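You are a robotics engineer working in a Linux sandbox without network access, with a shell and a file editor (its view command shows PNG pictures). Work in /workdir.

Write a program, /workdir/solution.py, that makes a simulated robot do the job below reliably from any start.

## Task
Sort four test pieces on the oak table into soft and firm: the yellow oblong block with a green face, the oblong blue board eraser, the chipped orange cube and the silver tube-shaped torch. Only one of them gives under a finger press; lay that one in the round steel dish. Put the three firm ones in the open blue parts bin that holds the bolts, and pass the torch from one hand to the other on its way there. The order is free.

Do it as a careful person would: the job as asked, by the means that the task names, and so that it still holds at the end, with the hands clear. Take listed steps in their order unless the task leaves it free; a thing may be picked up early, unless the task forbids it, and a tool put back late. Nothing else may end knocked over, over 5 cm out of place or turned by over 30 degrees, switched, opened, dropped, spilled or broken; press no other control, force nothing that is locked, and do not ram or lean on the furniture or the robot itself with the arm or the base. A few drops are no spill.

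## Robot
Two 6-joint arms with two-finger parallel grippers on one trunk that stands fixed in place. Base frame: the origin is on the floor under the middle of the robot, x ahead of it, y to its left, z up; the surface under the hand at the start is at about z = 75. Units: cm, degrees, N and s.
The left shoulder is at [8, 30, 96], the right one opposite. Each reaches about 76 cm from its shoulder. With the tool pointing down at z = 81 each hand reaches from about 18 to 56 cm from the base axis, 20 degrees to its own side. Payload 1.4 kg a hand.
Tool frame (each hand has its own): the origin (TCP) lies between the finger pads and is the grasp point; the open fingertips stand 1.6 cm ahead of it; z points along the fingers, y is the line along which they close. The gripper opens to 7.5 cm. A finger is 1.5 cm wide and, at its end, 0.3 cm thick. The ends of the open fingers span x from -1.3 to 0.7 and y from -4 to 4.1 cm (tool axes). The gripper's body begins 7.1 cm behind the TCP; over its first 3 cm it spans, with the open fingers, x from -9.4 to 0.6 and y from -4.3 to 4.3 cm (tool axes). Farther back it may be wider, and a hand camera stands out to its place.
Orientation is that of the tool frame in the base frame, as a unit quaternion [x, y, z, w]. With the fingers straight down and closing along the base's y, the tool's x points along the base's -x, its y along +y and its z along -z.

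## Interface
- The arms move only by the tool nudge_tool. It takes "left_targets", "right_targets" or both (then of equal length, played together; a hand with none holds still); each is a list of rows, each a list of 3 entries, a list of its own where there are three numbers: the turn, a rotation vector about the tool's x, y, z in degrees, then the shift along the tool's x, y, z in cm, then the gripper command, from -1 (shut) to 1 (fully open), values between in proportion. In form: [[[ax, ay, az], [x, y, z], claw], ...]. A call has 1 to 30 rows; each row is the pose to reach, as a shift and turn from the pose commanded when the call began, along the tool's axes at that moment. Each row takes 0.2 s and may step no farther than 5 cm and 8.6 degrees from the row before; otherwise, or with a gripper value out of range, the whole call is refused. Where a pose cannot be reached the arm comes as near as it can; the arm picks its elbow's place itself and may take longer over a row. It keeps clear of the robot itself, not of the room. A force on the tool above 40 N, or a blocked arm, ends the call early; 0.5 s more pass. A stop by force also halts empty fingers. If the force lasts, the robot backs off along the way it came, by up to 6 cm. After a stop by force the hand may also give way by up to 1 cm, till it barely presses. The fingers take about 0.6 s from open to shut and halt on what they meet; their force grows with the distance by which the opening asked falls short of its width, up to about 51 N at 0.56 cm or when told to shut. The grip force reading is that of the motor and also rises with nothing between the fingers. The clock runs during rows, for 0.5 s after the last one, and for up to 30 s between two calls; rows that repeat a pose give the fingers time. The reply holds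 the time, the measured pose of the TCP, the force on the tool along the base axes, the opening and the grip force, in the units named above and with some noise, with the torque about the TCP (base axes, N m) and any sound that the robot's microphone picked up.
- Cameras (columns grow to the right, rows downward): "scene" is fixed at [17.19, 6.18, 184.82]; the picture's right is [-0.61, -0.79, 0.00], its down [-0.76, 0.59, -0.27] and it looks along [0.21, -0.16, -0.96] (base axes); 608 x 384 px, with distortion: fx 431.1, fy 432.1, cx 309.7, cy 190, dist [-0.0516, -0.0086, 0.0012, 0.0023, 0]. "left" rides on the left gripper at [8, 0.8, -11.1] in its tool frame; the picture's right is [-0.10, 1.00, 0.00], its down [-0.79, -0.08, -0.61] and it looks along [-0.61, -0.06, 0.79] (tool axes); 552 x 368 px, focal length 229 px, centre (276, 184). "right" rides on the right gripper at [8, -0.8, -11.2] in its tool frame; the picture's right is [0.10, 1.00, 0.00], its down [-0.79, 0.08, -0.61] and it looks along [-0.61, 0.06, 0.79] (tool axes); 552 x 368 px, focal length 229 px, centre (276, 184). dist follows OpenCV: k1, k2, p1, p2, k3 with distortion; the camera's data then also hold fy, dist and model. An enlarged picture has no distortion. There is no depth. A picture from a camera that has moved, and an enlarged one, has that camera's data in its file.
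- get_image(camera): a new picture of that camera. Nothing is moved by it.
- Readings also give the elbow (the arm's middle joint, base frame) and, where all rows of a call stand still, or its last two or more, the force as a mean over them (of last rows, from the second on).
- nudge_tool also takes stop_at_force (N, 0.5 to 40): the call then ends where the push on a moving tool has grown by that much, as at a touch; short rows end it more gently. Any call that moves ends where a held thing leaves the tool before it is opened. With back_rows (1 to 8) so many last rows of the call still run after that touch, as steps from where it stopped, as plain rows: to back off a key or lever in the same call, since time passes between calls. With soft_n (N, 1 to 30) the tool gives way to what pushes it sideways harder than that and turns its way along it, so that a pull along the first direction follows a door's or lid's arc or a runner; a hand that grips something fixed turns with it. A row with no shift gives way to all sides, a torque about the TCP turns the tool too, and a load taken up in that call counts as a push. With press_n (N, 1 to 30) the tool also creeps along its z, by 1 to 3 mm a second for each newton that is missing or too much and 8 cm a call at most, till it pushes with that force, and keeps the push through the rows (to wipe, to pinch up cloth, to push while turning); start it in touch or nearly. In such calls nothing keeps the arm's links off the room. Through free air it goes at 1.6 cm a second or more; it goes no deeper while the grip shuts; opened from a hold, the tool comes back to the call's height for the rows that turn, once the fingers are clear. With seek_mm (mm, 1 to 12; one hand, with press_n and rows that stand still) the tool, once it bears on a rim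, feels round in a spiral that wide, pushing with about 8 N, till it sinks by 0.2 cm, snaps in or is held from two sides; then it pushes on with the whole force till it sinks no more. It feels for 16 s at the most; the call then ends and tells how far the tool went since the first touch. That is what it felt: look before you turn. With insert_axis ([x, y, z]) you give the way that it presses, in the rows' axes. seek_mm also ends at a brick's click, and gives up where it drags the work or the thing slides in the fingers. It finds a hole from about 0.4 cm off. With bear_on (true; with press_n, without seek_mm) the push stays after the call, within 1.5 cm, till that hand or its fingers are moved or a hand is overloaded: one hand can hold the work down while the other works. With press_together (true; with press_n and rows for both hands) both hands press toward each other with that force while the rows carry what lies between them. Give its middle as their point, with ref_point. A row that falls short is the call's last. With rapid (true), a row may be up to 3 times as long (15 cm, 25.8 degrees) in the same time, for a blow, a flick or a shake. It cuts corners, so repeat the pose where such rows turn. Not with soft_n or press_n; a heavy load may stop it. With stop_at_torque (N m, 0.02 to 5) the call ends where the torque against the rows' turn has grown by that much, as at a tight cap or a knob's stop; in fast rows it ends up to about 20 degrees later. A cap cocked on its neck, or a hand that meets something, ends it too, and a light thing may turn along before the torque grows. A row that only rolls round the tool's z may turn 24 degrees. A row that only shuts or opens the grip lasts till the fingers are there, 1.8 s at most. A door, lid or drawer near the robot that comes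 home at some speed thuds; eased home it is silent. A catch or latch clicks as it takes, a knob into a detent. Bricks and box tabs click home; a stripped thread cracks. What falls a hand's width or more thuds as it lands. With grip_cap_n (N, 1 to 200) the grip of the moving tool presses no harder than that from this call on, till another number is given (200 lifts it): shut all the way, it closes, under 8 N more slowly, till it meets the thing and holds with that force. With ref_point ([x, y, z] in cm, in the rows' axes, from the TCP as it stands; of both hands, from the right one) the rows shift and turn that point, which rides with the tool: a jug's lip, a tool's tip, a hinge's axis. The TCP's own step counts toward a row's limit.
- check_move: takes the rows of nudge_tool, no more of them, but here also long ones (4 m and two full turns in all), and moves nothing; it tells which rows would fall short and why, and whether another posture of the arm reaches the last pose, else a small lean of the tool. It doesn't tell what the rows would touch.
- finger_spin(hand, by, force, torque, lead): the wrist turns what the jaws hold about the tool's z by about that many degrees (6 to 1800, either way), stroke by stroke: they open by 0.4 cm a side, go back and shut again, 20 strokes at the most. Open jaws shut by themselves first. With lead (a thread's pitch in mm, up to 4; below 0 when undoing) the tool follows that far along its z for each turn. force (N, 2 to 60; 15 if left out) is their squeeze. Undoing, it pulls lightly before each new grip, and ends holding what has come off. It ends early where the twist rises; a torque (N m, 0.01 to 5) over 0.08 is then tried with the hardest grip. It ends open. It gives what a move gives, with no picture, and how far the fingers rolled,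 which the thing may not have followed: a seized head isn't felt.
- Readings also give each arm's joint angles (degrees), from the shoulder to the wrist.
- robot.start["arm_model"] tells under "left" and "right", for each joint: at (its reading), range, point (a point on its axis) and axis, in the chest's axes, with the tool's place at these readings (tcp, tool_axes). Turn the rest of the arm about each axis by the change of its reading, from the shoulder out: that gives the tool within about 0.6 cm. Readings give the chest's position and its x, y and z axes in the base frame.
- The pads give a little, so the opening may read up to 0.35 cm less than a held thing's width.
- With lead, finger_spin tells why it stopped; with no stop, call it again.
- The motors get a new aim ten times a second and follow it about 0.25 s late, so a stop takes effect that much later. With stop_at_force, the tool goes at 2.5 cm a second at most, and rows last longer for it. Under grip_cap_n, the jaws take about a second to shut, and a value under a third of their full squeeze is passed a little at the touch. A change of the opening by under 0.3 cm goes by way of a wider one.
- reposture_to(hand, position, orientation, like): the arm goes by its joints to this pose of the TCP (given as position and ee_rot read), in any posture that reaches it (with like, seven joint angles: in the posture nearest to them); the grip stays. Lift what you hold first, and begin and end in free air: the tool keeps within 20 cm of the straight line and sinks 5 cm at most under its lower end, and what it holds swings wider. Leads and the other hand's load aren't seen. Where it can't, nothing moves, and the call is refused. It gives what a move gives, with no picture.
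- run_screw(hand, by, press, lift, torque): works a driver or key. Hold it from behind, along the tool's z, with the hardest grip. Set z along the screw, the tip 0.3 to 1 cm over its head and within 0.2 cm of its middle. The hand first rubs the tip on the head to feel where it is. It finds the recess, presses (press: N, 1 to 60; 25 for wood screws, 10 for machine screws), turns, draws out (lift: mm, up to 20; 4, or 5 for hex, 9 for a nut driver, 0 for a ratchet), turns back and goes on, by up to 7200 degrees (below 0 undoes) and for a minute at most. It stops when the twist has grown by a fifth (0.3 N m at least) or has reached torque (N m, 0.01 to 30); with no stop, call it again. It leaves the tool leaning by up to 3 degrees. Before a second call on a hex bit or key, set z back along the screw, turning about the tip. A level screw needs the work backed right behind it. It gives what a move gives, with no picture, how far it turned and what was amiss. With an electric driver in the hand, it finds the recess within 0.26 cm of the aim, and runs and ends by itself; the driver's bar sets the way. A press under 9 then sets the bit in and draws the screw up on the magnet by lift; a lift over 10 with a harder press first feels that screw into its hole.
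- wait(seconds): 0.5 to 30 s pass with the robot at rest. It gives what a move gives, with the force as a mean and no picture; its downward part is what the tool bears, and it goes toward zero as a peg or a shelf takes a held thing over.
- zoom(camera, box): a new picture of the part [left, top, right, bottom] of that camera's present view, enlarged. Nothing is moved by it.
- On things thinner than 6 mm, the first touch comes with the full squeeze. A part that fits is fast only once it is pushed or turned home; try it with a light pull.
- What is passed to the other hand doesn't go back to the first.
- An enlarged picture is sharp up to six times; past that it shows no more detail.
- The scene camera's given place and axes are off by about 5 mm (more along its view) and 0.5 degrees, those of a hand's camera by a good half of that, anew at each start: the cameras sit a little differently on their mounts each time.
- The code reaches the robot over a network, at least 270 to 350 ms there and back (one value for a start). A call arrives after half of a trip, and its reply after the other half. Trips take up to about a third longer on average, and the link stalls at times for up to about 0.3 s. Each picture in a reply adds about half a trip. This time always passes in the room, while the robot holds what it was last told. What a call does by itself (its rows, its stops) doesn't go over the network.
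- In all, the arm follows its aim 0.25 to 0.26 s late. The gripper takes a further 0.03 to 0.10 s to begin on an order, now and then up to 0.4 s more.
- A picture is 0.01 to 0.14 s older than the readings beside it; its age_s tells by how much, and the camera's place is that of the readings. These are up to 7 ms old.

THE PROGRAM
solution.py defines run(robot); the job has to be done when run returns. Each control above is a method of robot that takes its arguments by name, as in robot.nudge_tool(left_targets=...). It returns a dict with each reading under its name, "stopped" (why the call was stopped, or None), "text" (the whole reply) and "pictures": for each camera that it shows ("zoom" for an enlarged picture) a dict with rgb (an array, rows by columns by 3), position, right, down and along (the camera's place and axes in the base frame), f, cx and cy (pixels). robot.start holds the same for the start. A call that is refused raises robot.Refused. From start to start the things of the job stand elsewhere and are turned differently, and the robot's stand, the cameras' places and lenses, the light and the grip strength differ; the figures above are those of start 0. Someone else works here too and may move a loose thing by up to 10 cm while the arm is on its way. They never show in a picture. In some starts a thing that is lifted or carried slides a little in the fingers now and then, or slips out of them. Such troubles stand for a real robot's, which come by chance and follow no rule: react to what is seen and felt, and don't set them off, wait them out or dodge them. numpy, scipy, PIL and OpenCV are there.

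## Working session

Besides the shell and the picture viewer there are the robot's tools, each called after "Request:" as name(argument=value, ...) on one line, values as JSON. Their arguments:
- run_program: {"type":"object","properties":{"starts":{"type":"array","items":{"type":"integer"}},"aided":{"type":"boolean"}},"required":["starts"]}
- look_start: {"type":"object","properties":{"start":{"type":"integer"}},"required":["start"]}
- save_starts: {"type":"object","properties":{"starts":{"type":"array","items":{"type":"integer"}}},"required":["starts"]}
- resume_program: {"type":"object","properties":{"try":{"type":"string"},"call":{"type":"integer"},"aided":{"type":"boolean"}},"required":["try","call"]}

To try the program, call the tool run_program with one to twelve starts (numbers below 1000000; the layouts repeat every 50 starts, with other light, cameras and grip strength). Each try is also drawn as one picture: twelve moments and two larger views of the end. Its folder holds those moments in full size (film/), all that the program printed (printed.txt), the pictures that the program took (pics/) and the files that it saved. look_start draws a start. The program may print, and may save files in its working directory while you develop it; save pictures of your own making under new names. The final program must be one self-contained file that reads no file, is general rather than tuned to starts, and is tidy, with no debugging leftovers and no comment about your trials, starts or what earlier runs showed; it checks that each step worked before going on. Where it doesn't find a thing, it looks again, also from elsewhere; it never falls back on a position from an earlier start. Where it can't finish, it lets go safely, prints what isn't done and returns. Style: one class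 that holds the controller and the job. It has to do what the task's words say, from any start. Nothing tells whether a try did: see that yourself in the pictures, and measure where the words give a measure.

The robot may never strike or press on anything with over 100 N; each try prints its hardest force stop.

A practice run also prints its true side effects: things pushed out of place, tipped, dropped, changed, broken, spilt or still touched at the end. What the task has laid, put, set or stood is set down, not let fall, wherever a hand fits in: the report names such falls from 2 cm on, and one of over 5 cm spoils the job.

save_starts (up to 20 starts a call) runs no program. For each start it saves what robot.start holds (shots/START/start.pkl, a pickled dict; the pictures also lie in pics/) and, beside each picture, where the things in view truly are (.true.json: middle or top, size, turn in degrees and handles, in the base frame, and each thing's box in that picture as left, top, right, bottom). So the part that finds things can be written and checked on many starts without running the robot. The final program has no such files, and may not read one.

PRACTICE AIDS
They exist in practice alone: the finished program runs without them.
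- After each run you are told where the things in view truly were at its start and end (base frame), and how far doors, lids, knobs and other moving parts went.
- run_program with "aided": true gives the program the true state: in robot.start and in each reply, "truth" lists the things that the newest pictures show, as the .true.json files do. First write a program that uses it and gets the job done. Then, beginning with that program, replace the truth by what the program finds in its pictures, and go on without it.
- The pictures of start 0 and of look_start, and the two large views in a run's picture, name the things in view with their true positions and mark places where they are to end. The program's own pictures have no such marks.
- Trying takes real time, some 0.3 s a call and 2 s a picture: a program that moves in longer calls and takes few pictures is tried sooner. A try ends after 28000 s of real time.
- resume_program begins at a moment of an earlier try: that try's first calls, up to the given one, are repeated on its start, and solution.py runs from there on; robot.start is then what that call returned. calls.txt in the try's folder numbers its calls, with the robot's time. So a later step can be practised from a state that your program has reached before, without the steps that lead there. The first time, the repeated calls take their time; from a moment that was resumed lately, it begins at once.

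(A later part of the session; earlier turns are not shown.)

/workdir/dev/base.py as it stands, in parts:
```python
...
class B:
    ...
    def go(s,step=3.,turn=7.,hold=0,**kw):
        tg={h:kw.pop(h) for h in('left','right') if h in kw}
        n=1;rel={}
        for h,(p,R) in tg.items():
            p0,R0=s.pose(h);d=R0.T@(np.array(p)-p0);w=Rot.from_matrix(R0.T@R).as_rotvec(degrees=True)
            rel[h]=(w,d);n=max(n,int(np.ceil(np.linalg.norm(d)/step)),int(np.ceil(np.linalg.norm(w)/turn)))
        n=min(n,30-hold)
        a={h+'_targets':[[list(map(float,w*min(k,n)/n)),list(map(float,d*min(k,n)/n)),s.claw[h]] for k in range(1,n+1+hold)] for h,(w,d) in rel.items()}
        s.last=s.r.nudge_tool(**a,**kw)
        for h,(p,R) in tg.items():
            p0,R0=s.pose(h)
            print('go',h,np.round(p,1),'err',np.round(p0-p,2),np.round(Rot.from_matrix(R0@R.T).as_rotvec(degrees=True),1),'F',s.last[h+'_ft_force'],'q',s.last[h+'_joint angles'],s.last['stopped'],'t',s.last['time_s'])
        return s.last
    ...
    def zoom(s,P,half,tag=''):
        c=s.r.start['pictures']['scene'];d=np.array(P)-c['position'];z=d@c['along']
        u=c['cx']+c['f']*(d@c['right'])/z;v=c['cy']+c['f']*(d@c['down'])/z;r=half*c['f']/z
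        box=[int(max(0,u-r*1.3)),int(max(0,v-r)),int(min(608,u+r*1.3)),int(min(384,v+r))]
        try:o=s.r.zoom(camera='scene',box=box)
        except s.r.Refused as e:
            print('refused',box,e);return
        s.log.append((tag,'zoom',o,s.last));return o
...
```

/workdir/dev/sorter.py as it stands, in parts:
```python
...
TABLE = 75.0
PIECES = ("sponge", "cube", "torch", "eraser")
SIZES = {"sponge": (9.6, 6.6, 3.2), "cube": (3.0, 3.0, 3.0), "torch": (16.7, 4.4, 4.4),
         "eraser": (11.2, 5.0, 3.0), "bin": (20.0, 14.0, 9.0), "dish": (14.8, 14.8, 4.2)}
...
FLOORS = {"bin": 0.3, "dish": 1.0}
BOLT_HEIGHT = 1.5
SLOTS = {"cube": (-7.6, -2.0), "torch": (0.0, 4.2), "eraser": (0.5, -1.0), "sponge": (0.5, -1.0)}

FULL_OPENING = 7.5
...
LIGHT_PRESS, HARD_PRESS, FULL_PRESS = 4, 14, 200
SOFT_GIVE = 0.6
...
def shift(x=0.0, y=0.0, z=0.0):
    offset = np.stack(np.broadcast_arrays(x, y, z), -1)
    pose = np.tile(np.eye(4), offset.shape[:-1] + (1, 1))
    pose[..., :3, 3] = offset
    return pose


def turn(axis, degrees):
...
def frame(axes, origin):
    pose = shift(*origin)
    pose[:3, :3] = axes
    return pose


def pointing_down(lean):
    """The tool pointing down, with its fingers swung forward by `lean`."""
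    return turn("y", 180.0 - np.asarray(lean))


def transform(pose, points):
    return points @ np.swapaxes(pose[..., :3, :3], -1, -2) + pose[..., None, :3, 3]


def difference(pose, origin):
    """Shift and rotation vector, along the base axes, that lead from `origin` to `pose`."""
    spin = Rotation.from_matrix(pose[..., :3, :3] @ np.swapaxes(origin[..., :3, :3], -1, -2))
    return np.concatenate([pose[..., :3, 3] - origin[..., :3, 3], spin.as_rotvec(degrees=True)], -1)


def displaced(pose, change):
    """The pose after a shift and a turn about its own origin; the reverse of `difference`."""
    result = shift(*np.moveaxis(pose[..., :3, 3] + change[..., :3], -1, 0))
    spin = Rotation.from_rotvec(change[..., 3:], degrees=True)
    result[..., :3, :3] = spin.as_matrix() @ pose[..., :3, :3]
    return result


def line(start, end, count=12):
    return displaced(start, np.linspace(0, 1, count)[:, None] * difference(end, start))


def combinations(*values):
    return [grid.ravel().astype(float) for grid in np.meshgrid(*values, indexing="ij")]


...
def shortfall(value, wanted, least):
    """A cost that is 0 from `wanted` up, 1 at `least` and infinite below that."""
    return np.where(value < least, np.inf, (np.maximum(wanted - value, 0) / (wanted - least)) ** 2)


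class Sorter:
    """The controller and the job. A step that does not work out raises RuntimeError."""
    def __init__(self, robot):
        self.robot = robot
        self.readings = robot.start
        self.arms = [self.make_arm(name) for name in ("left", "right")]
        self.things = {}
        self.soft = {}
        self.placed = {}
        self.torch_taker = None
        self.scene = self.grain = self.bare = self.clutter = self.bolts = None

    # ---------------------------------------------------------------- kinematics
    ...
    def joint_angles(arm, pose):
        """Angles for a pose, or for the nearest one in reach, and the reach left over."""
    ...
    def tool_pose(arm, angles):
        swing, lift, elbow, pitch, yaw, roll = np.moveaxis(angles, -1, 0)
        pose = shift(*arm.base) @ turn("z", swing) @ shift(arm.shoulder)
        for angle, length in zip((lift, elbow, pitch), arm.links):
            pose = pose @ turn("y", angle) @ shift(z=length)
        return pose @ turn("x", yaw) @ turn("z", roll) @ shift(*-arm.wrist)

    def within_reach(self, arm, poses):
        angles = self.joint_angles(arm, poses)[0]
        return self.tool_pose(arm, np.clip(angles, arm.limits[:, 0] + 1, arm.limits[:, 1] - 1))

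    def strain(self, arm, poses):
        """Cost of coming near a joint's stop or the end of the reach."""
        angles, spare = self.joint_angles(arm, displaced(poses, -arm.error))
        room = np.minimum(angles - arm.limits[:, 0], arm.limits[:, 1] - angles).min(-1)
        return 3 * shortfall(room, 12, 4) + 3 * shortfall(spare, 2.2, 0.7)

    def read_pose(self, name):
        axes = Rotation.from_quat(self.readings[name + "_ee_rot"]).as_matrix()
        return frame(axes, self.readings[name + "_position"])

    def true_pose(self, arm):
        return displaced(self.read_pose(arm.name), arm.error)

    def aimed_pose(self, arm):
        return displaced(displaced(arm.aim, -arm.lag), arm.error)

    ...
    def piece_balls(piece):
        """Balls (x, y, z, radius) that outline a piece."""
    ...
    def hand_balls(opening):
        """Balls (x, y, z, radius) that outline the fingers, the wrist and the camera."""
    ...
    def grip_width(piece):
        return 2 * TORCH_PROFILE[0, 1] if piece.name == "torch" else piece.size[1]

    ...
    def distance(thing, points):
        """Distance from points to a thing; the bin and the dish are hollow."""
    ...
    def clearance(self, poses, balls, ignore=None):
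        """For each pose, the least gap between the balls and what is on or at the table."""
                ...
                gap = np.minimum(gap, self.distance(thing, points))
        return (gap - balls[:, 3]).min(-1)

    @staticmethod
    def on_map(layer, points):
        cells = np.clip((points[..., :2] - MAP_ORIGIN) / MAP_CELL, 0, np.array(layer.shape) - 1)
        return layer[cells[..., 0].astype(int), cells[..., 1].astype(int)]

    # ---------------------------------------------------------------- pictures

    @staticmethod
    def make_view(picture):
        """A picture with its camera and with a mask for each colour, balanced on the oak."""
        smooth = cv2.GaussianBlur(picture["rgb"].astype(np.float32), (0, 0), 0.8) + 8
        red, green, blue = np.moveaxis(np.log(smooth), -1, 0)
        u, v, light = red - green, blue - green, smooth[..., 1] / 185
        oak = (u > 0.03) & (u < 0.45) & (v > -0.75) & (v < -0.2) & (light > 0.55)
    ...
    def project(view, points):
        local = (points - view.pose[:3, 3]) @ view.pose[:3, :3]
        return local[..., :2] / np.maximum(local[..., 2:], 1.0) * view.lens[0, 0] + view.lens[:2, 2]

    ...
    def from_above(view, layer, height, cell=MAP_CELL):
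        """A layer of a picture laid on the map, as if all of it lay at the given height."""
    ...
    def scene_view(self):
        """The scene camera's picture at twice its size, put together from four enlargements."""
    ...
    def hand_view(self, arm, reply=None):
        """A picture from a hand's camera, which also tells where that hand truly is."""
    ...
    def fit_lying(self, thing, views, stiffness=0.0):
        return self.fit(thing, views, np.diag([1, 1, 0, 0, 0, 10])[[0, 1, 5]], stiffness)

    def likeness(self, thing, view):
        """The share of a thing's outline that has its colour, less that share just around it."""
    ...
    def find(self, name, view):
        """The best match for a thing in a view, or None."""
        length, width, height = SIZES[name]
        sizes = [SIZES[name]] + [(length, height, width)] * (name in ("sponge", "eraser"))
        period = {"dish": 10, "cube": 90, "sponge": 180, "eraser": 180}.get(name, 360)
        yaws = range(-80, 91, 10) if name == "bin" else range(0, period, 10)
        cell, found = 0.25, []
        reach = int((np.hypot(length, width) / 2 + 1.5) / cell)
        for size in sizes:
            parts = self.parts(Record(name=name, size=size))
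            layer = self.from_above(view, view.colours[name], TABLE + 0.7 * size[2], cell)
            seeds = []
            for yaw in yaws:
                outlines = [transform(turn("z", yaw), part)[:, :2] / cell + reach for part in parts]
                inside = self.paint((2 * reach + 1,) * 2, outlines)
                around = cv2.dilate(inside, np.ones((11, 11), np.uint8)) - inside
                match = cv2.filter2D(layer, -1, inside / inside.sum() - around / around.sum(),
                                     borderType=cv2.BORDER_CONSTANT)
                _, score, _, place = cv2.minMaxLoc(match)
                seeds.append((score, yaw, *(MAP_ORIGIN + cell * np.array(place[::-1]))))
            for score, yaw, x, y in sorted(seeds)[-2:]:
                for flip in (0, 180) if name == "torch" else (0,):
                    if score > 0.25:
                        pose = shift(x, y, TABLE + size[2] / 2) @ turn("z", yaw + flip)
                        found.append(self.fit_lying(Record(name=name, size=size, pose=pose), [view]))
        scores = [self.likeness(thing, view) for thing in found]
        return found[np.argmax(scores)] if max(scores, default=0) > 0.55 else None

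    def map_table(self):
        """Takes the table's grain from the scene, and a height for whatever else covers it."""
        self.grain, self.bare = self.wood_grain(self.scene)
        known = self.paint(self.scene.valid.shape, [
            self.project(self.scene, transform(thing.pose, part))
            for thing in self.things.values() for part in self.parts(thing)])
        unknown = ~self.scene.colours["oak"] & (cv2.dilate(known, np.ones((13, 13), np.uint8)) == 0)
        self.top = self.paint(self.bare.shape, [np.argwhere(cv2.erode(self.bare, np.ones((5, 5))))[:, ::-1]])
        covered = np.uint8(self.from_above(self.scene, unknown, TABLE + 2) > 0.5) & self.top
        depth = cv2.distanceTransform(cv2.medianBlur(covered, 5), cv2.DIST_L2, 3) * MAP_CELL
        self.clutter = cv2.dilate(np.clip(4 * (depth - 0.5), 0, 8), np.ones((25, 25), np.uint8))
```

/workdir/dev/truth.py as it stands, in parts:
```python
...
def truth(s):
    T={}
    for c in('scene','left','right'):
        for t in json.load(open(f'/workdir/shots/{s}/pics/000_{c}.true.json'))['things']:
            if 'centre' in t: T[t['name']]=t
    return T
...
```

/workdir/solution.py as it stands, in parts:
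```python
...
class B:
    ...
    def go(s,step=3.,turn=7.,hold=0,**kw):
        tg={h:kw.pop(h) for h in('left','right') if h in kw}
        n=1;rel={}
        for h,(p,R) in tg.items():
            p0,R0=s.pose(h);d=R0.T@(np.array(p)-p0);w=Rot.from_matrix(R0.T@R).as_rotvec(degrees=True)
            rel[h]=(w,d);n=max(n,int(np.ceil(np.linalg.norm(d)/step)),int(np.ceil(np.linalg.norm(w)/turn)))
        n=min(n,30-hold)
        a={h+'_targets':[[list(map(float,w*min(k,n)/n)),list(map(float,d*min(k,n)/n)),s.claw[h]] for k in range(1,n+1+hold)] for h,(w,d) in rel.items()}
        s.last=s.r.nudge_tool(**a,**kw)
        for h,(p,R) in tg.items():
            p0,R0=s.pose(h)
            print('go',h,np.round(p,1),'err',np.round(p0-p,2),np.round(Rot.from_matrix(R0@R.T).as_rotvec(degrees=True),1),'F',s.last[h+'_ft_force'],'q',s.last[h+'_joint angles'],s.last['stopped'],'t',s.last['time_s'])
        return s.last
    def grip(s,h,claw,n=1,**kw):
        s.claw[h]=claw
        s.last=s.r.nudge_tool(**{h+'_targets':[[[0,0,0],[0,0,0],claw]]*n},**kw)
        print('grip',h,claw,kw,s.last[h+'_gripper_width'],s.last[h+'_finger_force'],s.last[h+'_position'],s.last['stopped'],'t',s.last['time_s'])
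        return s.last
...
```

```bash
cd /workdir && cat >> dev/sorter.py <<'E'

    def map_bolts(self):
        """Marks, in the bin's own frame, where something lies on its floor."""
        x, y = combinations(np.arange(-9, 9, 0.1), np.arange(-6, 6, 0.1))
        floor = np.stack([x, y, 0 * x + 1.3 - SIZES["bin"][2] / 2], 1)
        layer = self.from_above(self.scene, ~self.scene.colours["bin"], TABLE + 1.3)
        taken = self.on_map(layer, transform(self.things["bin"].pose, floor)) > 0.5
        taken = np.uint8(taken.reshape(180, 120))
        _, labels = cv2.connectedComponents(cv2.morphologyEx(taken, cv2.MORPH_OPEN, np.ones((4, 4))))
        border = np.concatenate([[0], labels[0], labels[-1], labels[:, 0], labels[:, -1]])
        self.bolts = cv2.dilate(np.uint8(~np.isin(labels, border)), np.ones((3, 3), np.uint8))

    def floor_under(self, home, points):
        if home is None:
            return TABLE
        level = TABLE + FLOORS[home.name]
        if home.name == "bin":
            local = transform(np.linalg.inv(home.pose), points)[..., :2]
            cells = np.clip((local + (9, 6)) / 0.1, 0, (179, 119)).astype(int)
            level = level + BOLT_HEIGHT * self.bolts[cells[..., 0], cells[..., 1]]
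        return level

    def close_up(self, thing):
        """An enlarged view of a thing from the scene camera, or None if it is out of sight."""
        height, width = np.array(self.scene.valid.shape) / 2
        middle = self.project(self.scene, thing.pose[:3, 3]) / 2
        if not (0 < middle[0] < width and 0 < middle[1] < height):
            return None
        scale = self.scene.lens[0, 0] / 2 / np.linalg.norm((thing.pose - self.scene.pose)[:3, 3])
        half = scale * (thing.size[0] / 2 + 8) * np.array([width / height, 1])
        middle = np.clip(middle, half, (width, height) - half)
        box = np.concatenate([middle - half, middle + half]).astype(int).tolist()
        return self.make_view(self.robot.zoom(camera="scene", box=box)["pictures"]["zoom"])

    def survey(self):
        """Finds everything anew, with the arms out of the way."""
        self.scene = self.scene_view()
        for name in SIZES:
            thing = self.find(name, self.scene)
            if thing and name not in self.placed:
                self.things[name] = thing
            elif name not in self.placed:
                self.things.pop(name, None)
        self.map_table()
        if self.bolts is None:
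            self.map_bolts()
            readings, self.readings = self.readings, self.robot.start
            for arm in self.arms:
                self.hand_view(arm, self.robot.start)
            self.readings = readings

    # ---------------------------------------------------------------- planning

    @staticmethod
    def grips(piece):
        """Poses of the tool in a piece's frame, and their costs."""
        if piece.name == "torch":
            along, flip, lean = combinations((-5.5, -4.5, -3.5, 0, 1), (0, 180), range(0, 41, 10))
            cost = ((along - 0.5) / 4) ** 2 + ((lean - 15) / 30) ** 2
            return shift(along) @ turn("z", flip) @ pointing_down(lean), cost
        spare = max(piece.size[0] / 2 - 2.2, 0)
        along, lean = combinations(np.unique(spare * np.array([-1, -0.5, 0, 0.5, 1])),
                                   (-10, 0, 10, 20, 28, 35, 42, 48))
        cost = (along / 2.5) ** 2 + ((lean - 15) / 30) ** 2
        return shift(along, 0, piece.size[2] / 2 - 0.8) @ pointing_down(lean), cost

    @staticmethod
    def stances(piece):
        """Poses in which a piece may be taken to lie; the jaws square up a small skew."""
        if piece.name == "torch":
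            yaw, skew, roll = combinations(0, 0, (-20, -10, 0, 10, 20))
        elif piece.name == "cube":
            yaw, skew, roll = combinations(range(0, 360, 90), range(-20, 21, 10), (-20, -10, 0, 10, 20))
        else:
            yaw, skew, roll = combinations((0, 180), 0, (-8, 0, 8))
        slack = {"torch": 15, "cube": 9, "eraser": 7, "sponge": 4}[piece.name]
        return piece.pose @ turn("z", yaw + skew) @ turn("x", roll), (skew**2 + roll**2) / slack**2

    def spots(self, piece, home):
        """Poses in which a piece can be let go in its home, or on the table, and their costs."""
        balls = self.piece_balls(piece)

        def lowered(poses):
            points = transform(poses, balls[:, :3])
            return shift(z=(self.floor_under(home, points) - points[..., 2] + balls[:, 3]).max(1)) @ poses

        yaws = range(-45, 45, 15) if piece.name == "cube" else range(-90, 90, 10)
        if home is None:
            x, y, yaw = combinations(np.arange(28, 50, 3), np.arange(-24, 25, 4), yaws)
            poses, cost = shift(x, y) @ turn("z", yaw), np.hypot(x - 38, y) / 8 + np.abs(yaw) / 40
            on_table = self.on_map(self.top, transform(shift(-3) @ poses, balls[:, :3])).all(1)
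            poses, cost, wanted, least = lowered(poses[on_table]), cost[on_table], 4.0, 1.5
        else:
            dx, dy, yaw = combinations(0.7 * np.arange(-8, 23), 0.7 * np.arange(-12, 11), yaws)
            x, y = (dx, dy) + (home.name == "bin") * np.array(SLOTS[piece.name])[:, None]
            local = shift(x, y) @ turn("z", yaw)
            inside = (np.abs(transform(local, balls[:, :3])[..., :2]) < np.array(home.size[:2]) / 2).all((1, 2))
            if home.name == "dish":
                cost = np.hypot(dx, dy)
            elif piece.name == "cube":
                cost = np.hypot(dx, dy) / 4
            else:
                cost = np.abs(dx) / 4 + np.abs(dy) + np.abs(yaw) / 10
            poses, cost, wanted, least = lowered(home.pose @ local[inside]), cost[inside], 0.8, 0.2
        gaps = np.min([(self.distance(thing, transform(poses, balls[:, :3])) - balls[:, 3]).min(1)
                       for thing in self.things.values() if thing.name != piece.name], 0)
        cost = cost + shortfall(gaps, wanted, least) + poses[:, 2, 3] - poses[:, 2, 3].min()
        best = np.argsort(cost)[:min(120, np.isfinite(cost).sum())]
        round_ = piece.name == "torch"
        index, flip, pitch, roll = combinations(
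            best, range(0, 360, 90 if piece.name == "cube" else 180),
            np.arange(-2, 3) * min(10, 60 / piece.size[0]), range(-40, 41, 8) if round_ else range(-16, 17, 8))
        index = index.astype(int)
        tipped = lowered(poses[index] @ turn("z", flip) @ turn("y", pitch) @ turn("x", roll))
        fall = np.maximum(tipped[:, 2, 3] - poses[index, 2, 3], 0)
        return tipped, cost[index] + 2 * fall + (pitch / 15) ** 2 + (roll / (60 if round_ else 15)) ** 2

    def best_pose(self, arm, piece, poses, costs, opening):
        """The cheapest of some tool poses, counting reach and clearance: (cost, pose)."""
        costs = costs + np.maximum(self.strain(arm, poses), self.strain(arm, shift(z=3.5) @ poses))
        order, balls, best = np.argsort(costs), self.hand_balls(opening), (np.inf, None)
        for batch in np.array_split(order, len(order) // 100 + 1):
            if not len(batch) or costs[batch[0]] >= best[0]:
                break
            totals = costs[batch] + 4 * shortfall(self.clearance(poses[batch], balls, piece.name), 1.1, 0.25)
            if totals.min() < best[0]:
                best = totals.min(), poses[batch[totals.argmin()]]
        return best

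    def take_pose(self, arm, piece, grip):
        """The best way to take a lying piece with a grip: (cost, pose, opening)."""
        poses, costs = self.stances(piece)
        options = []
        for extra, play in ((0, 2.6), (1, 1.4)):
            opening = min(self.grip_width(piece) + play, FULL_OPENING)
            options.append((*self.best_pose(arm, piece, poses @ grip, costs + extra, opening), opening))
        return min(options, key=lambda option: option[0])

    def release_opening(self, piece):
        return min(self.grip_width(piece) + 0.9, FULL_OPENING)

    def lay_pose(self, arm, piece, grip, spots):
        return self.best_pose(arm, piece, spots[0] @ grip, spots[1], self.release_opening(piece))

    def plan_carry(self, piece, home, arms):
        """The hand and the grip that best suit both taking a piece and laying it down."""
        spots, best = self.spots(piece, home), Record(cost=np.inf)
        options = [(cost + self.take_pose(arm, piece, grip)[0], arm, grip)
                   for arm in arms for grip, cost in zip(*self.grips(piece))]
        for cost, arm, grip in sorted(options, key=lambda option: option[0]):
            if not len(spots[1]) or cost + spots[1].min() >= best.cost:
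                break
            cost += self.lay_pose(arm, piece, grip, spots)[0]
            if cost < best.cost:
                best = Record(cost=cost, arm=arm, grip=grip)
        return best

    def gap_between(self, balls, pose, others):
        """The least gap between two sets of balls, the second of them at a pose."""
        gaps = cdist(balls[:, :3], transform(pose, others[:, :3]))
        return (gaps - balls[:, 3:] - others[:, 3]).min()

    def plan_meeting(self, giver, piece, grip, next_grip):
        """Where the hands can meet on the torch: (cost, giver's pose, taker's pose in its frame)."""
        taker, best = self.other(giver), (np.inf, None, None)
        if abs(grip[0, 3] - next_grip[0, 3]) < 4:
            return best
        shut, wide = self.hand_balls(self.grip_width(piece)), self.hand_balls(FULL_OPENING)
        x, y, z, yaw, roll = combinations((32, 36, 40, 44), (-6, 0, 6), (10, 13, 17),
                                          range(0, 360, 15), range(-105, 106, 15))
        torch = shift(x, y, TABLE + z) @ turn("z", yaw) @ turn("x", roll)
        costs = (z / 5 + np.abs(y) / 12 + self.strain(giver, torch @ grip)
                 + np.abs(x - self.things["bin"].pose[0, 3] + 18) / 4)
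        torch, costs = torch[np.isfinite(costs)], costs[np.isfinite(costs)]
        for apart in range(135, 226, 15):
            hold = turn("x", apart) @ next_grip
            relative = np.linalg.inv(grip) @ hold
            gap = min(min(self.gap_between(shut, relative @ shift(z=-back), wide if back else shut),
                          self.gap_between(wide, shift(z=back) @ relative, shut)) for back in (0, 0.1, 2))
            totals = costs + 3 * shortfall(gap, 2.2, 1.2) + self.strain(taker, torch @ hold)
            totals += self.strain(taker, torch @ hold @ shift(z=-5))
            totals += self.strain(giver, torch @ grip @ shift(z=-5))
            for index in np.argsort(totals)[:150]:
                if totals[index] >= best[0]:
                    break
                hands = torch[index] @ np.array([grip, hold])[:, None] @ shift(z=np.array([0, -7]))
                if (self.clearance(hands, wide, piece.name).min() > 2.5
                        and self.clearance(torch[index], self.piece_balls(piece), piece.name) > 3):
                    best = totals[index], torch[index] @ grip, hold
        return best

    def taker_grips(self, taker, piece):
        """The grips with which a hand can lay the torch in the bin, cheapest first."""
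        spots = self.spots(piece, self.things["bin"])
        options = [(cost + self.lay_pose(taker, piece, grip, spots)[0], grip)
                   for grip, cost in zip(*self.grips(piece))]
        return sorted((option for option in options if np.isfinite(option[0])), key=lambda option: option[0])

    def plan_relay(self, piece):
        """The hand and the grip that take the torch so that the other hand can bin it."""
        best = Record(cost=np.inf)
        for giver in self.arms:
            takes = [(cost + self.take_pose(giver, piece, grip)[0], grip)
                     for grip, cost in zip(*self.grips(piece))]
            if not any(np.isfinite(cost) for cost, _ in takes):
                continue
            pairs = [(first + second, grip, next_grip)
                     for second, next_grip in self.taker_grips(self.other(giver), piece)
                     for first, grip in takes if abs(grip[0, 3] - next_grip[0, 3]) >= 4]
            for cost, grip, next_grip in sorted(pairs, key=lambda pair: pair[0])[:30]:
                if cost + 3.5 >= best.cost:
                    break
                cost += self.plan_meeting(giver, piece, grip, next_grip)[0]
                if cost < best.cost:
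                    best = Record(cost=cost, arm=giver, grip=grip)
        return best

    def load_balls(self, arm):
        """The outline of a hand together with what it holds, in the tool's frame."""
        balls = self.hand_balls(max(self.width(arm), arm.opening))
        if arm.piece is None:
            return balls
        load = self.piece_balls(arm.piece)
        load[:, :3] = transform(np.linalg.inv(arm.grip), load[:, :3])
        return np.vstack([balls, load])

    def plan_route(self, arm, goal):
        """A path that rises no higher than it must, goes across and comes down on the goal."""
        start, other = self.aimed_pose(arm), self.other(arm)
        ends = self.joint_angles(arm, displaced(np.array([start, goal]), -arm.error))[0]
        across = displaced(self.tool_pose(arm, np.linspace(*ends, 40)), arm.error)
        across[:, :3, 3] = np.linspace(start[:3, 3], goal[:3, 3], 40)
        balls, other_balls = self.load_balls(arm), self.load_balls(other)
        best, best_room = None, -np.inf
        for rise, aside in zip(*combinations(range(0, 21, 2), (0, 8))):
            cruise = shift(y=aside * arm.side * np.sin(np.linspace(0, np.pi, 40))) @ across
            cruise[:, 2, 3] = np.maximum(cruise[:, 2, 3], cruise[:, 2, 3].min() + rise)
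            path = np.vstack([line(start, cruise[0], 6), cruise, line(cruise[-1], goal, 6)])
            path = displaced(self.within_reach(arm, displaced(path, -arm.error)), arm.error)
            gaps = np.minimum(self.clearance(path, balls, arm.piece and arm.piece.name),
                              [self.gap_between(other_balls, pose, balls)
                               for pose in np.linalg.inv(self.true_pose(other)) @ path])
            gone, to_go = (np.linalg.norm(difference(path, end) / (1, 1, 1, 8, 8, 8), axis=1)
                           for end in path[[0, -1]])
            room = (gaps - np.minimum(3, np.minimum(gaps[0] + gone / 4, gaps[-1] + to_go / 4))).min()
            if room > best_room + 0.1:
                best, best_room = path, room
            if room > -0.3:
                break
        return best

    # ---------------------------------------------------------------- moving

    def command(self, arm, poses, openings=None, **options):
        """One call that takes a hand through commanded poses."""
        steps = np.linalg.inv(arm.aim) @ poses
        openings = np.broadcast_to(arm.opening if openings is None else openings, len(steps))
        rows = [[Rotation.from_matrix(step[:3, :3]).as_rotvec(degrees=True).tolist(),
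                 step[:3, 3].tolist(), float(np.clip(2 * opening / FULL_OPENING - 1, -1, 1))]
                for step, opening in zip(steps, openings)]
        self.readings = self.robot.nudge_tool(**{arm.name + "_targets": rows}, **options)
        arm.aim, trouble = poses[-1], self.readings["stopped"]
        if np.linalg.norm(difference(arm.aim, self.read_pose(arm.name))[:3]) > 5:
            trouble = trouble or "it fell short"
        if trouble:
            arm.aim, arm.lag = self.read_pose(arm.name), np.zeros(6)
        if arm.piece and self.width(arm) < 0.8:
            trouble, arm.piece = f"the {arm.piece.name} slipped out", None
        if trouble:
            raise RuntimeError(f"{arm.name} hand: {trouble}")

    def follow(self, arm, path, pace):
        """Follows a path on the map at `pace` cm a row, easing in and out."""
        path = self.within_reach(arm, displaced(displaced(path, -arm.error), arm.lag))
        path = np.vstack([arm.aim[None], path])
        steps = difference(path[1:], path[:-1])
        lengths = 1e-6 + np.maximum(np.linalg.norm(steps[:, :3], axis=1) / pace,
                                    np.linalg.norm(steps[:, 3:], axis=1) / min(8, 2.5 * pace))
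        marks = np.append(0, np.cumsum(lengths))
        calls = int(np.ceil(marks[-1] / 21))
        count = int(np.ceil(marks[-1] / calls)) + 2
        speeds = np.minimum(3, np.minimum(np.arange(count) + 1, count - np.arange(count)))
        for call in range(calls):
            along = (call + np.cumsum(speeds) / speeds.sum()) * marks[-1] / calls
            place = np.interp(along, marks, np.arange(len(marks)))
            index = np.minimum(place.astype(int), len(steps) - 1)
            self.command(arm, displaced(path[index], steps[index] * (place - index)[:, None]))

    def glide(self, arm, goal, pace=1.2):
        self.follow(arm, line(self.aimed_pose(arm), goal), pace)

    def travel(self, arm, goal):
        self.follow(arm, self.plan_route(arm, goal), 2.8 if arm.piece else 4.0)

    def settle(self, arm, goal, tolerance=0.25):
        """Works off the sag and the friction that keep a hand from its goal."""
        goal = displaced(self.within_reach(arm, displaced(goal, -arm.error)), arm.error)
        for _ in range(5):
            miss = difference(goal, self.true_pose(arm))
            sideways = abs(miss[:3] @ goal[:3, 1])
            if max(np.linalg.norm(miss[:3]), 2 * sideways, np.linalg.norm(miss[3:]) / 5) < tolerance:
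                return
            limit = np.array([2, 2, 3, 5, 5, 5])
            trail = difference(self.aimed_pose(arm), self.true_pose(arm))
            arm.lag = np.clip(arm.lag + 0.8 * trail, -limit, limit)
            self.glide(arm, goal)

    def open_to(self, arm, opening, rows=3):
        openings = np.linspace(self.width(arm), opening, rows + 1)[1:]
        arm.opening, arm.piece = opening, None
        self.command(arm, np.array([arm.aim] * rows), openings)

    def squeeze(self, arm, force):
        arm.opening = 0.0
        self.command(arm, arm.aim[None], grip_cap_n=force)
        return self.width(arm)

    def park(self, arm):
        if np.linalg.norm(difference(self.aimed_pose(arm), arm.rest)[:3]) > 4:
            self.travel(arm, arm.rest)

    # ---------------------------------------------------------------- handling

    def confirm(self, arm, thing):
        """Looks from a hand whether a thing still lies where it was found."""
        view = self.hand_view(arm)
        seen = self.fit_lying(thing, [view], 0.01)
        return seen

    def pick(self, arm, piece, grip):
        """Takes a piece from where it lies and presses it to tell whether it is soft."""
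        _, goal, arm.opening = self.take_pose(arm, piece, grip)
        self.travel(arm, shift(z=8) @ goal)
        self.confirm(arm, piece)
        above = shift(z=3.8) @ goal
        self.glide(arm, above)
        self.settle(arm, above)
        self.confirm(arm, piece)
        self.settle(arm, above)
        self.glide(arm, goal, 0.8)
        self.settle(arm, goal, 0.4)
        light = self.squeeze(arm, LIGHT_PRESS)
        hard = self.squeeze(arm, HARD_PRESS)
        if not -1.6 < light - self.grip_width(piece) < 1.0 or hard < 2:
            raise RuntimeError(f"the fingers did not close well on the {piece.name}")
        self.soft[piece.name] = min(light, self.grip_width(piece)) - hard > SOFT_GIVE
        if not self.soft[piece.name]:
            self.squeeze(arm, FULL_PRESS)
        arm.piece, arm.grip = piece, self.squared(grip, np.linalg.inv(goal) @ self.true_pose(arm))
        self.glide(arm, shift(z=5) @ goal)
        self.settle(arm, shift(z=5) @ goal, 1.0)

    @staticmethod
    def squared(grip, miss):
        """A grip that was missed by a little, after the jaws have squared the piece up."""
        return grip @ shift(miss[0, 3], 0, miss[2, 3]) @ turn("y", difference(miss, np.eye(4))[4])

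    def check_hold(self, arm):
        """Looks how the piece sits in the fingers now."""
        view, tool = self.hand_view(arm), self.true_pose(arm)
        piece = Record(name=arm.piece.name, size=arm.piece.size, pose=tool @ np.linalg.inv(arm.grip))
        self.close_up(piece)
        return view

    def hand_over(self, giver):
        """Passes the torch to the other hand, which it returns."""
        taker, piece = self.other(giver), giver.piece
        self.check_hold(giver)
        best = np.inf
        for cost, next_grip in self.taker_grips(taker, piece):
            if cost + 3 < best:
                extra, *meeting = self.plan_meeting(giver, piece, giver.grip, next_grip)
                if cost + extra < best:
                    best, (offer, hold) = cost + extra, meeting
        if not np.isfinite(best):
            raise RuntimeError("the hands cannot meet with this grip on the torch")
        self.travel(giver, offer)
        self.check_hold(giver)
        self.settle(giver, offer, 0.6)
        goal = self.true_pose(giver) @ np.linalg.inv(giver.grip) @ hold
        taker.opening = FULL_OPENING
        self.travel(taker, goal @ shift(z=-7))
        self.hand_view(taker)
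        self.settle(taker, goal @ shift(z=-7), 0.5)
        self.glide(taker, goal)
        self.settle(taker, goal, 0.3)
        self.squeeze(taker, HARD_PRESS)
        if abs(self.squeeze(taker, FULL_PRESS) - self.grip_width(piece)) > 0.6:
            raise RuntimeError("the other hand did not get hold of the torch")
        goal = self.true_pose(giver) @ np.linalg.inv(giver.grip) @ hold
        upright = turn("x", np.degrees(np.arctan2(-hold[1, 2], -hold[2, 2]))) @ hold
        taker.piece, taker.grip = piece, self.squared(upright, np.linalg.inv(goal) @ self.true_pose(taker))
        self.open_to(giver, FULL_OPENING, 5)
        self.torch_taker = taker
        giver.lag = np.zeros(6)
        self.glide(giver, offer @ shift(z=-7))
        self.park(giver)
        self.settle(taker, goal, 1.0)
        return taker

    def lay(self, arm, home):
        """Sets the held piece down in its home, or on the table, and lets go of it."""
        piece = arm.piece
        spots = self.spots(piece, home)
        _, goal = self.lay_pose(arm, piece, arm.grip, spots)
        if goal is None:
            raise RuntimeError(f"no room to lay the {piece.name} down with this grip")
        self.travel(arm, shift(z=9) @ goal)
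        self.check_hold(arm)
        self.settle(arm, shift(z=9) @ goal, 0.6)
        for height in (5, 1.5):
            self.glide(arm, shift(z=height) @ goal)
            self.settle(arm, shift(z=height) @ goal, 0.35)
        self.glide(arm, shift(z=-0.4) @ goal, 0.5)
        self.open_to(arm, self.release_opening(piece), 4)
        self.things[piece.name] = Record(name=piece.name, size=piece.size, pose=goal @ np.linalg.inv(arm.grip))
        self.placed[piece.name] = home.name
        out = np.array([0, 0, 1]) - goal[2, 1] * goal[:3, 1]
        arm.lag = np.zeros(6)
        self.follow(arm, np.array([shift(*3 * out) @ goal, shift(*3 * out) @ shift(z=7) @ goal]), 1.2)
        self.hand_view(arm)

    # ---------------------------------------------------------------- the job

    def sort_piece(self, name):
        piece = self.things[name]
        view = self.close_up(piece)
        piece = self.things[name] = self.fit_lying(piece, [view])
        home = self.things["dish" if self.soft.get(name, name == "sponge") else "bin"]
        plan = self.plan_relay(piece) if name == "torch" else self.plan_carry(piece, home, self.arms)
        if not np.isfinite(plan.cost):
            raise RuntimeError(f"no way to take the {name}")
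        arm = plan.arm
        self.pick(arm, piece, plan.grip)
        if name == "torch":
            arm = self.hand_over(arm)
        self.lay(arm, self.things["dish" if self.soft[name] else "bin"])

    def run(self):
        for name in PIECES:
            for arm in self.arms:
                self.park(arm)
            self.survey()
            self.sort_piece(name)
        for arm in self.arms:
            self.park(arm)
        self.survey()


def run(robot):
    Sorter(robot).run()
E
cat > dev/t_plan.py <<'E'
import sys,os,time;sys.path.insert(0,'dev')
from sorter import *;from truth import *
np.set_printoptions(precision=1,suppress=True,linewidth=170)
NM={'sponge':'sponge','eraser':'board eraser','cube':'chipped orange cube','torch':'torch'}
def layout(s):
    L={}
    for t in json.load(open(f'shots/{s}/pics/000_scene.true.json'))['things']:
        if t['name']=='parts dish':L['dish']=(*t['top'][:2],0)
        if t['name']=='blue parts bin' and 'top' in t:L['bin']=(*t['top'][:2],0)
    T=truth(s)
    for n in NM:
        t=T[NM[n]];y=t.get('yaw')
        if y is None:
            k=np.array(t['corners']);e=max([k[1]-k[0],k[2]-k[1]],key=lambda v:np.hypot(*v[:2]));y=np.degrees(np.arctan2(e[1],e[0]))
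        L[n]=(*t['centre'][:2],y)
    return L
D=pickle.load(open('shots/0/start.pkl','rb'))
def world(L):
    S=Sorter(Record(start=D))
    S.things={n:Record(name=n,size=SIZES[n],pose=shift(x,y,75+SIZES[n][2]/2)@turn('z',a)) for n,(x,y,a) in L.items()}
    S.clutter=np.zeros((680,1040),np.float32);S.top=np.ones((680,1040),np.uint8);S.top[:int((L['bin'][0]-30-10)*8)]=0
    S.bolts=np.zeros((180,120),np.uint8)
    for x in(-4.6,-1.4,1.8,5):
        i=int((x+9)*10);S.bolts[i-7:i+7,30:90]=1;S.bolts[i-11:i+11,81:90]=1
    return S
def gd(g):return f"s{g[0,3]:.1f} lean{np.degrees(np.arcsin(g[0,2]*-np.sign(g[0,0]))):.0f}{'f' if g[0,0]>0 else ''}"
def pd(T,home):
    l=np.linalg.inv(home.pose)@T;return f"{np.r_[l[:2,3],T[2,3]]} {Rotation.from_matrix(l[:3,:3]).as_euler('ZYX',degrees=True).round(0)}"
def test(L,tag,verbose=True):
    S=world(L);out=[]
    for n in PIECES:
        t0=time.time();p=S.things[n];home=S.things['dish' if n=='sponge' else 'bin']
        pl=S.plan_relay(p) if n=='torch' else S.plan_carry(p,home,S.arms)
        out.append(pl.cost)
        if not np.isfinite(pl.cost):print(tag,n,'NO PLAN',np.array(L[n]),L['bin'],np.array(L['dish']));continue
        arm,g=pl.arm,pl.grip;o=f'{tag} {n} {pl.cost:.1f} {arm.name} {gd(g)} take {S.take_pose(arm,p,g)[0]:.1f}'
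        if n=='torch':
            tk=S.other(arm);ms=[(c+m[0],m,g2) for c,g2 in S.taker_grips(tk,p)[:14] for m in [S.plan_meeting(arm,p,g,g2)]];_,m,g2=min(ms,key=lambda m:m[0])
            if m[1] is None: print(o,'no meeting in top');continue
            o+=f" meet {m[0]:.1f} {m[1][:3,3]} z{m[1][:3,2]} -> {gd(g2)}";arm,g=tk,g2
        c,goal=S.lay_pose(arm,p,g,S.spots(p,home));T=goal@np.linalg.inv(g)
        if verbose:print(o,f'lay {c:.1f}',pd(T,home),f'gap {S.clearance(goal,S.hand_balls(S.release_opening(p)),n):.1f} t{time.time()-t0:.0f}')
        S.things[n]=Record(name=n,size=p.size,pose=T)
    return out
if __name__=='__main__':
    for s in sys.argv[1:]:test(layout(s),s)
E
python3 dev/t_plan.py 0 2 4 5 6 8 11
```

```text
0 sponge 0.4 right s0.0 lean10 take 0.0 lay 0.4 [ 0.   0.  77.6] [-100.    0.    0.] gap 1.5 t0
0 cube 0.4 left s0.0 lean10 take 0.0 lay 0.4 [-6.9 -0.6 76.8] [0. 0. 0.] gap 1.5 t0
0 torch 6.5 left s-3.5 lean10f take 0.0 meet 3.0 [39.  -1.7 88. ] z[-0.3 -0.8 -0.5] -> s1.0 lean20 lay 2.4 [ 0.   2.8 78.9] [ 0. -7. 24.] gap 1.1 t3
0 eraser 11.2 left s-1.7 lean28 take 0.0 lay 10.6 [ 0.5 -2.4 79.8] [  0.  11. -16.] gap 0.3 t1
2 sponge 2.9 right s0.0 lean48 take 0.0 lay 1.7 [ 0.   0.  78.1] [10. -6.  0.] gap 1.2 t0
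2 cube 0.6 left s0.0 lean20 take 0.2 lay 0.4 [-6.9 -0.6 76.8] [0. 0. 0.] gap 1.3 t0
2 torch 7.9 left s1.0 lean10 take 0.0 meet 3.0 [40.9  0.5 85. ] z[ 0.6 -0.7 -0.5] -> s-3.5 lean40 lay 3.1 [ 0.7  2.8 78.9] [ 0.  0. 24.] gap 0.8 t4
2 eraser 12.9 left s-3.4 lean35 take 1.1 lay 9.6 [ 0.5 -2.4 79.8] [ -0.  11. -16.] gap 0.4 t1
4 sponge 0.4 right s0.0 lean10 take 0.0 lay 0.4 [ 0.   0.  77.6] [70.  0.  0.] gap 1.5 t0
4 cube 1.9 right s0.0 lean-10 take 0.0 lay 1.2 [-6.9 -0.6 77. ] [  0. -10.   0.] gap 1.4 t0
4 torch 7.0 left s-3.5 lean20f take 0.0 meet 3.1 [35.4  5.1 88. ] z[ 0.1 -1.  -0.2] -> s1.0 lean10 lay 2.6 [-0.7  2.8 78.5] [-0. -4. 24.] gap 1.1 t5
4 eraser 10.0 left s-1.7 lean28 take 0.0 lay 9.4 [ 0.5 -2.4 79.8] [  0.  11. -16.] gap 0.4 t2
5 sponge 0.4 right s0.0 lean10 take 0.0 lay 0.4 [ 0.   0.  77.6] [70.  0.  0.] gap 1.5 t0
5 cube 4.3 right s0.0 lean35 take 1.5 lay 2.3 [-6.9 -2.  76.8] [0. 0. 0.] gap 0.5 t0
5 torch 7.2 left s-3.5 lean10f take 0.0 meet 2.8 [43.   1.8 85. ] z[ 0.6 -0.7 -0.3] -> s1.0 lean40f lay 2.7 [ 0.   2.8 79.1] [180.   4. -24.] gap 0.9 t2
5 eraser NO PLAN [  33.6    9.5 -117. ] (60.0, 8.0, 0) [ 53.1 -23.6   0. ]
6 sponge 0.8 right s0.0 lean35 take 0.0 lay 0.4 [ 0.   0.  77.6] [0. 0. 0.] gap 1.6 t0
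6 cube 0.6 right s0.0 lean28 take 0.0 lay 0.4 [-6.9 -1.3 76.8] [0. 0. 0.] gap 0.9 t0
6 torch 8.2 left s-4.5 lean20 take 0.0 meet 4.1 [36.1 -2.2 92. ] z[ 0.8 -0.6 -0.2] -> s1.0 lean30 lay 2.3 [ 0.   2.8 78.5] [-0. -4. 24.] gap 1.1 t5
6 eraser 11.3 left s-1.7 lean48 take 0.0 lay 9.6 [ 0.5 -2.4 79.8] [  0.  11. -16.] gap 0.4 t1
8 sponge 0.4 right s0.0 lean10 take 0.0 lay 0.4 [ 0.   0.  77.6] [30.  0.  0.] gap 1.5 t0
8 cube 0.4 left s0.0 lean20 take 0.0 lay 0.4 [-6.9 -0.6 76.8] [0. 0. 0.] gap 1.3 t0
8 torch 7.8 left s1.0 lean10 take 0.0 no meeting in top
8 eraser 3.4 left s0.0 lean20 take 2.0 lay 1.4 [ 1.2 -1.  78.6] [ 0.  0. -8.] gap 0.9 t1
11 sponge 0.4 right s0.0 lean10 take 0.0 lay 0.4 [ 0.   0.  77.6] [50.  0.  0.] gap 1.5 t0
11 cube 1.9 left s0.0 lean-10 take 0.0 lay 1.2 [-7.6 -0.6 77. ] [ 0.  0. -8.] gap 1.2 t0
11 torch 6.9 left s-3.5 lean10f take 0.0 meet 3.2 [35.4 -0.9 88. ] z[-0.1 -0.9 -0.5] -> s1.0 lean10 lay 2.5 [-0.7  2.8 78.5] [-0. -4. 24.] gap 1.1 t3
11 eraser 13.0 left s-3.4 lean10 take 2.4 lay 8.7 [-0.2 -2.4 79.8] [  0.  11. -16.] gap 0.5 t0
```

```bash
cd /workdir && cat > dev/wrap.py <<'E'
import sys,pickle,time,traceback,importlib,functools
sys.path.insert(0,'/workdir/dev')
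import numpy as np
def main(robot,patch=None):
    import sorter;importlib.reload(sorter)
    from sorter import Rotation,difference
    np.set_printoptions(precision=2,suppress=True,linewidth=200)
    F=open('log.txt','w');calls=[];marks=[];depth=[0];state={'t':0,'truth':{}}
    def out(*a):print(f"{len(calls):3d} {state['t']:6.1f} "+'  '*depth[0],*a,file=F,flush=True)
    def say(*a):out('PRINT',*a);print(*a)
    sorter.print=say
    class Spy:
        start=robot.start;Refused=robot.Refused
        def __getattr__(s,n):
            def f(**k):
                o=getattr(robot,n)(**k);calls.append((n,k,o));state['t']=o.get('time_s',state['t'])
                for t in o.get('truth') or []:
                    if 'centre' in t:state['truth'][t['name'].split()[-1]]=t
                if o['stopped']:out('STOPPED',o['stopped'])
                extra=[(a,b) for a,b in o.items() if not(a.startswith(('left_','right_','chest')) or 'joints allow' in a or a in('stopped','text','time_s','truth','pictures','taken'))]
                if extra and n=='nudge_tool':out('EXTRA',extra)
                return o
            return f
    def tr(n):
        t=state['truth'].get(n);return (t['centre'],t.get('yaw'),t.get('tilt')) if t else ''
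    C=sorter.Sorter
    def short(a):
        if isinstance(a,np.ndarray) and a.shape==(4,4):return str(a[:3,3])
        return getattr(a,'name',None) or (str(a) if isinstance(a,(int,float,str)) else '.')
    def wrapm(n):
        g=getattr(C,n)
        def f(S,*a,**k):
            big=n in('pick','lay','hand_over','sort_piece','survey','recover','search')
            if big:out(n,*map(short,a));depth[0]+=1
            c0=len(calls)
            try:r=g(S,*a,**k)
            finally:depth[0]-=big
            if n=='sort_piece':pass
            elif n in('settle','glide','travel'):
                if not(n=='glide' and sys._getframe(1).f_code.co_name=='settle'):
                    out(n,a[0].name[0],a[1][:3,3],'miss',difference(S.true_pose(a[0]),a[1]).round(1),'lag',a[0].lag[:3].round(1),'n',len(calls)-c0,'Fz',S.readings[a[0].name+'_ft_force'][2],*(tr(a[0].piece.name) if a[0].piece else ''))
            elif n in('squeeze','open_to'):out(n,a[0].name[0],a[1],S.width(a[0]),S.readings[a[0].name+'_finger_force'],S.true_pose(a[0])[:3,3],*tr(state.get('name')))
            elif n=='hand_view':
                out('look',a[0].name[0],a[0].error,getattr(r,'support',None),[len(x) for x in a[0].tips.values()])
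                marks.append(dict(call=len(calls),arm=a[0].name,pose=r.pose,tool=S.true_pose(a[0]),valid=np.packbits(r.valid),piece=a[0].piece,grip=a[0].grip,things=dict(S.things),caller=sys._getframe(1).f_code.co_name,name=state.get('name')))
            elif n=='survey':
                for t in S.things.values():out('  ',t.name,t.pose[:3,3],round(np.degrees(np.arctan2(t.pose[1,0],t.pose[0,0]))),t.size[1],round(S.likeness(t,S.scene),2),*tr(t.name))
            elif n=='fit' and sys._getframe(2).f_code.co_name!='find':
                d=np.linalg.inv(a[0].pose)@r.pose
                out('fit',a[0].name,difference(d,np.eye(4)),[round(float(S.likeness(r,v)),2) for v in a[1]])
            elif n in('plan_carry','plan_relay'):out(n,a[0].name,round(r.cost,1),*((r.arm.name,r.grip[:3,3],r.grip[:3,2]) if np.isfinite(r.cost) else ''));state['name']=a[0].name
            return r
        setattr(C,n,f)
    for n in('pick','lay','hand_over','sort_piece','survey','settle','glide','travel','squeeze','open_to','hand_view','fit','plan_carry','plan_relay','recover','search'):
        if hasattr(C,n):wrapm(n)
    t0=time.time()
    try:
        if patch:patch(sorter,out)
        sorter.run(Spy())
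    except Exception:out(traceback.format_exc());print('CRASH',traceback.format_exc()[-300:])
    out('real',round(time.time()-t0))
    pickle.dump((robot.start,calls,marks),open('log.pkl','wb'))
E
cat > dev/devsol.py <<'E'
import sys
sys.path.insert(0,'/workdir/dev')
def run(robot):
    import wrap
    wrap.main(robot)
E
cp dev/devsol.py solution.py
python3 - <<'E'
s=open('/workdir/dev/sorter.py').read()
s=s.replace("scores = [self.likeness(thing, view) for thing in found]","scores = [self.likeness(thing, view) - 0.2 * (thing.size != SIZES[name]) for thing in found]")
open('/workdir/dev/sorter.py','w').write(s)
E
```

```text
(no output)
```

Request:
run_program(starts=[0], aided=true)

```text
start 0: the program ran to its end; ended at 0 s after 0 calls; force stops 0; side effects: none; picture: runs/005_start0/film.png
truly, at the start (base frame, cm): sponge middle [30.0, -25.4, 76.6]; parts dish top [56.2, -29.0, 76.4], turned 110.0 degrees; torch middle [48.1, 24.4, 77.2], turned 147.0 degrees; blue parts bin top [55.0, 3.0, 75.2], turned -90.0 degrees; board eraser middle [32.8, -1.0, 76.5], turned -142.0 degrees; chipped orange cube middle [26.5, -10.5, 76.5], turned -11.0 degrees; hex key middle [54.5, 39.0, 75.2], turned -86.0 degrees; turntable power switch middle [35.2, -50.0, 82.3], turned to 0.0 degrees (shut 0.0, open 60.0); steel parts dish middle [56.2, -29.0, 77.1], turned 110.0 degrees; green practice cube middle [54.3, 49.7, 76.8], turned -88.0 degrees; bolt middle [50.4, 3.0, 76.2], turned -90.0 degrees; bolt middle [53.6, 3.0, 76.2], turned -90.0 degrees; blue parts bin middle [55.0, 3.0, 79.5], turned -90.0 degrees; blue practice cube middle [54.3, 53.5, 76.8], turned -90.0 degrees; turntable mode switch middle [35.2, -55.5, 82.3], turned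 to 0.0 degrees (shut 0.0, open 60.0); bolt middle [56.8, 3.0, 76.2], turned -90.0 degrees
truly, at the end (base frame, cm): sponge middle [30.0, -25.4, 76.6]; parts dish top [56.2, -29.0, 76.4], turned 110.0 degrees; torch middle [48.1, 24.4, 77.2], turned 147.0 degrees; blue parts bin top [55.0, 3.0, 75.2], turned -90.0 degrees; board eraser middle [32.8, -1.0, 76.5], turned -142.0 degrees; chipped orange cube middle [26.5, -10.5, 76.5], turned -11.0 degrees; hex key middle [54.5, 39.0, 75.2], turned -86.0 degrees; turntable power switch middle [35.2, -50.0, 82.3], turned to 0.0 degrees (shut 0.0, open 60.0); steel parts dish middle [56.2, -29.0, 77.1], turned 110.0 degrees; green practice cube middle [54.3, 49.7, 76.8], turned -88.0 degrees; bolt middle [50.4, 3.0, 76.2], turned -90.0 degrees; bolt middle [53.6, 3.0, 76.2], turned -90.0 degrees; blue parts bin middle [55.0, 3.0, 79.5], turned -90.0 degrees; blue practice cube middle [54.3, 53.5, 76.8], turned -90.0 degrees; turntable mode switch middle [35.2, -55.5, 82.3], turned to 0.0 degrees (shut 0.0, open 60.0); bolt middle [56.8, 3.0, 76.2], turned -90.0 degrees
truly, parts that move: turntable power switch turns from 0 (shut) to 60 (open) degrees: 0 at the start, 0 to 0 on the way, 0 at the end; turntable mode switch turns from 0 (shut) to 60 (open) degrees: 0 at the start, 0 to 0 on the way, 0 at the end
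CRASH ^^^^^^^
  File "/workdir/dev/sorter.py", line 276, in on_map
    cells = np.clip((points[..., :2] - MAP_ORIGIN) / MAP_CELL, 0, np.array(layer.shape) - 1)
                                                                           ^^^^^^^^^^^
AttributeError: 'NoneType' object has no attribute 'shape'
```

```bash
cd /workdir && python3 - <<'E'
s=open('/workdir/dev/sorter.py').read()
s=s.replace("        self.scene = self.grain = self.bare = self.clutter = self.bolts = None\n","        self.scene = self.grain = self.bare = self.top = self.bolts = None\n        self.clutter = np.full((1, 1), CLUTTER_HEIGHT)\n")
s=s.replace("BOLT_HEIGHT = 1.5\n","BOLT_HEIGHT = 1.5\nCLUTTER_HEIGHT = 8.0\n").replace("np.clip(4 * (depth - 0.5), 0, 8)","np.clip(4 * (depth - 0.5), 0, CLUTTER_HEIGHT)")
open('/workdir/dev/sorter.py','w').write(s)
E
cat > dev/fake.py <<'E'
# kinematic stand-in for the robot, to catch coding errors
import sys;sys.path.insert(0,'/workdir/dev')
import pickle,os,numpy as np,cv2
from scipy.spatial.transform import Rotation as Rot
class Fake:
    Refused=ValueError
    def __init__(s,n):
        s.start=pickle.load(open(f'/workdir/shots/{n}/start.pkl','rb'));s.o={k:v for k,v in s.start.items() if k not in('pictures','arm_model')};s.w=iter([6,4.5,3,3,3,3,3,3,3,3,5,5,5])
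    def nudge_tool(s,**k):
        for h in('left','right'):
            if h+'_targets' in k:
                rows=k[h+'_targets'];assert len(rows)<=30
                a=[[0,0,0],[0,0,0]]
                for r in rows:
                    assert np.linalg.norm(np.subtract(r[1],a[1]))<=5 and (Rot.from_rotvec(r[0],degrees=True)*Rot.from_rotvec(a[0],degrees=True).inv()).magnitude()<0.15;a=r
                R=Rot.from_quat(s.o[h+'_ee_rot']);s.o[h+'_position']=s.o[h+'_position']+R.apply(a[1]);s.o[h+'_ee_rot']=(R*Rot.from_rotvec(a[0],degrees=True)).as_quat()
                if 'grip_cap_n' in k:s.o[h+'_gripper_width']=next(s.w)
                elif a[2]>-1:s.o[h+'_gripper_width']=(a[2]+1)*3.75
                s.o['time_s']+=len(rows)*.2+.9
        return dict(s.o)
    def zoom(s,camera,box):return dict(stopped=None,pictures={'zoom':s.start['pictures']['scene']})
    def get_image(s,camera):
        c=dict(s.start['pictures'][camera]);R=Rot.from_quat(s.o[camera+'_ee_rot'])*Rot.from_quat(s.start[camera+'_ee_rot']).inv()
        c['position']=s.o[camera+'_position']+R.apply(c['position']-s.start[camera+'_position'])
        for k in('right','down','along'):c[k]=R.apply(c[k])
        return dict(stopped=None,pictures={camera:c})
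if __name__=='__main__':
    import wrap;os.makedirs('/tmp/f',exist_ok=True);os.chdir('/tmp/f');wrap.main(Fake(sys.argv[1]))
E
python3 dev/fake.py 53; tail -5 /tmp/f/log.txt
```

```text
116  166.9     torch [55.32  5.65 78.38] 180 4.4 0.05
116  166.9     eraser [56.48  0.44 79.6 ] -1 5.0 0.0
116  166.9     bin [55.3   2.85 79.5 ] -1 14.0 0.92
116  166.9     dish [ 59.6 -22.1  77.1] 2 14.8 0.9
116  166.9  real 18
```

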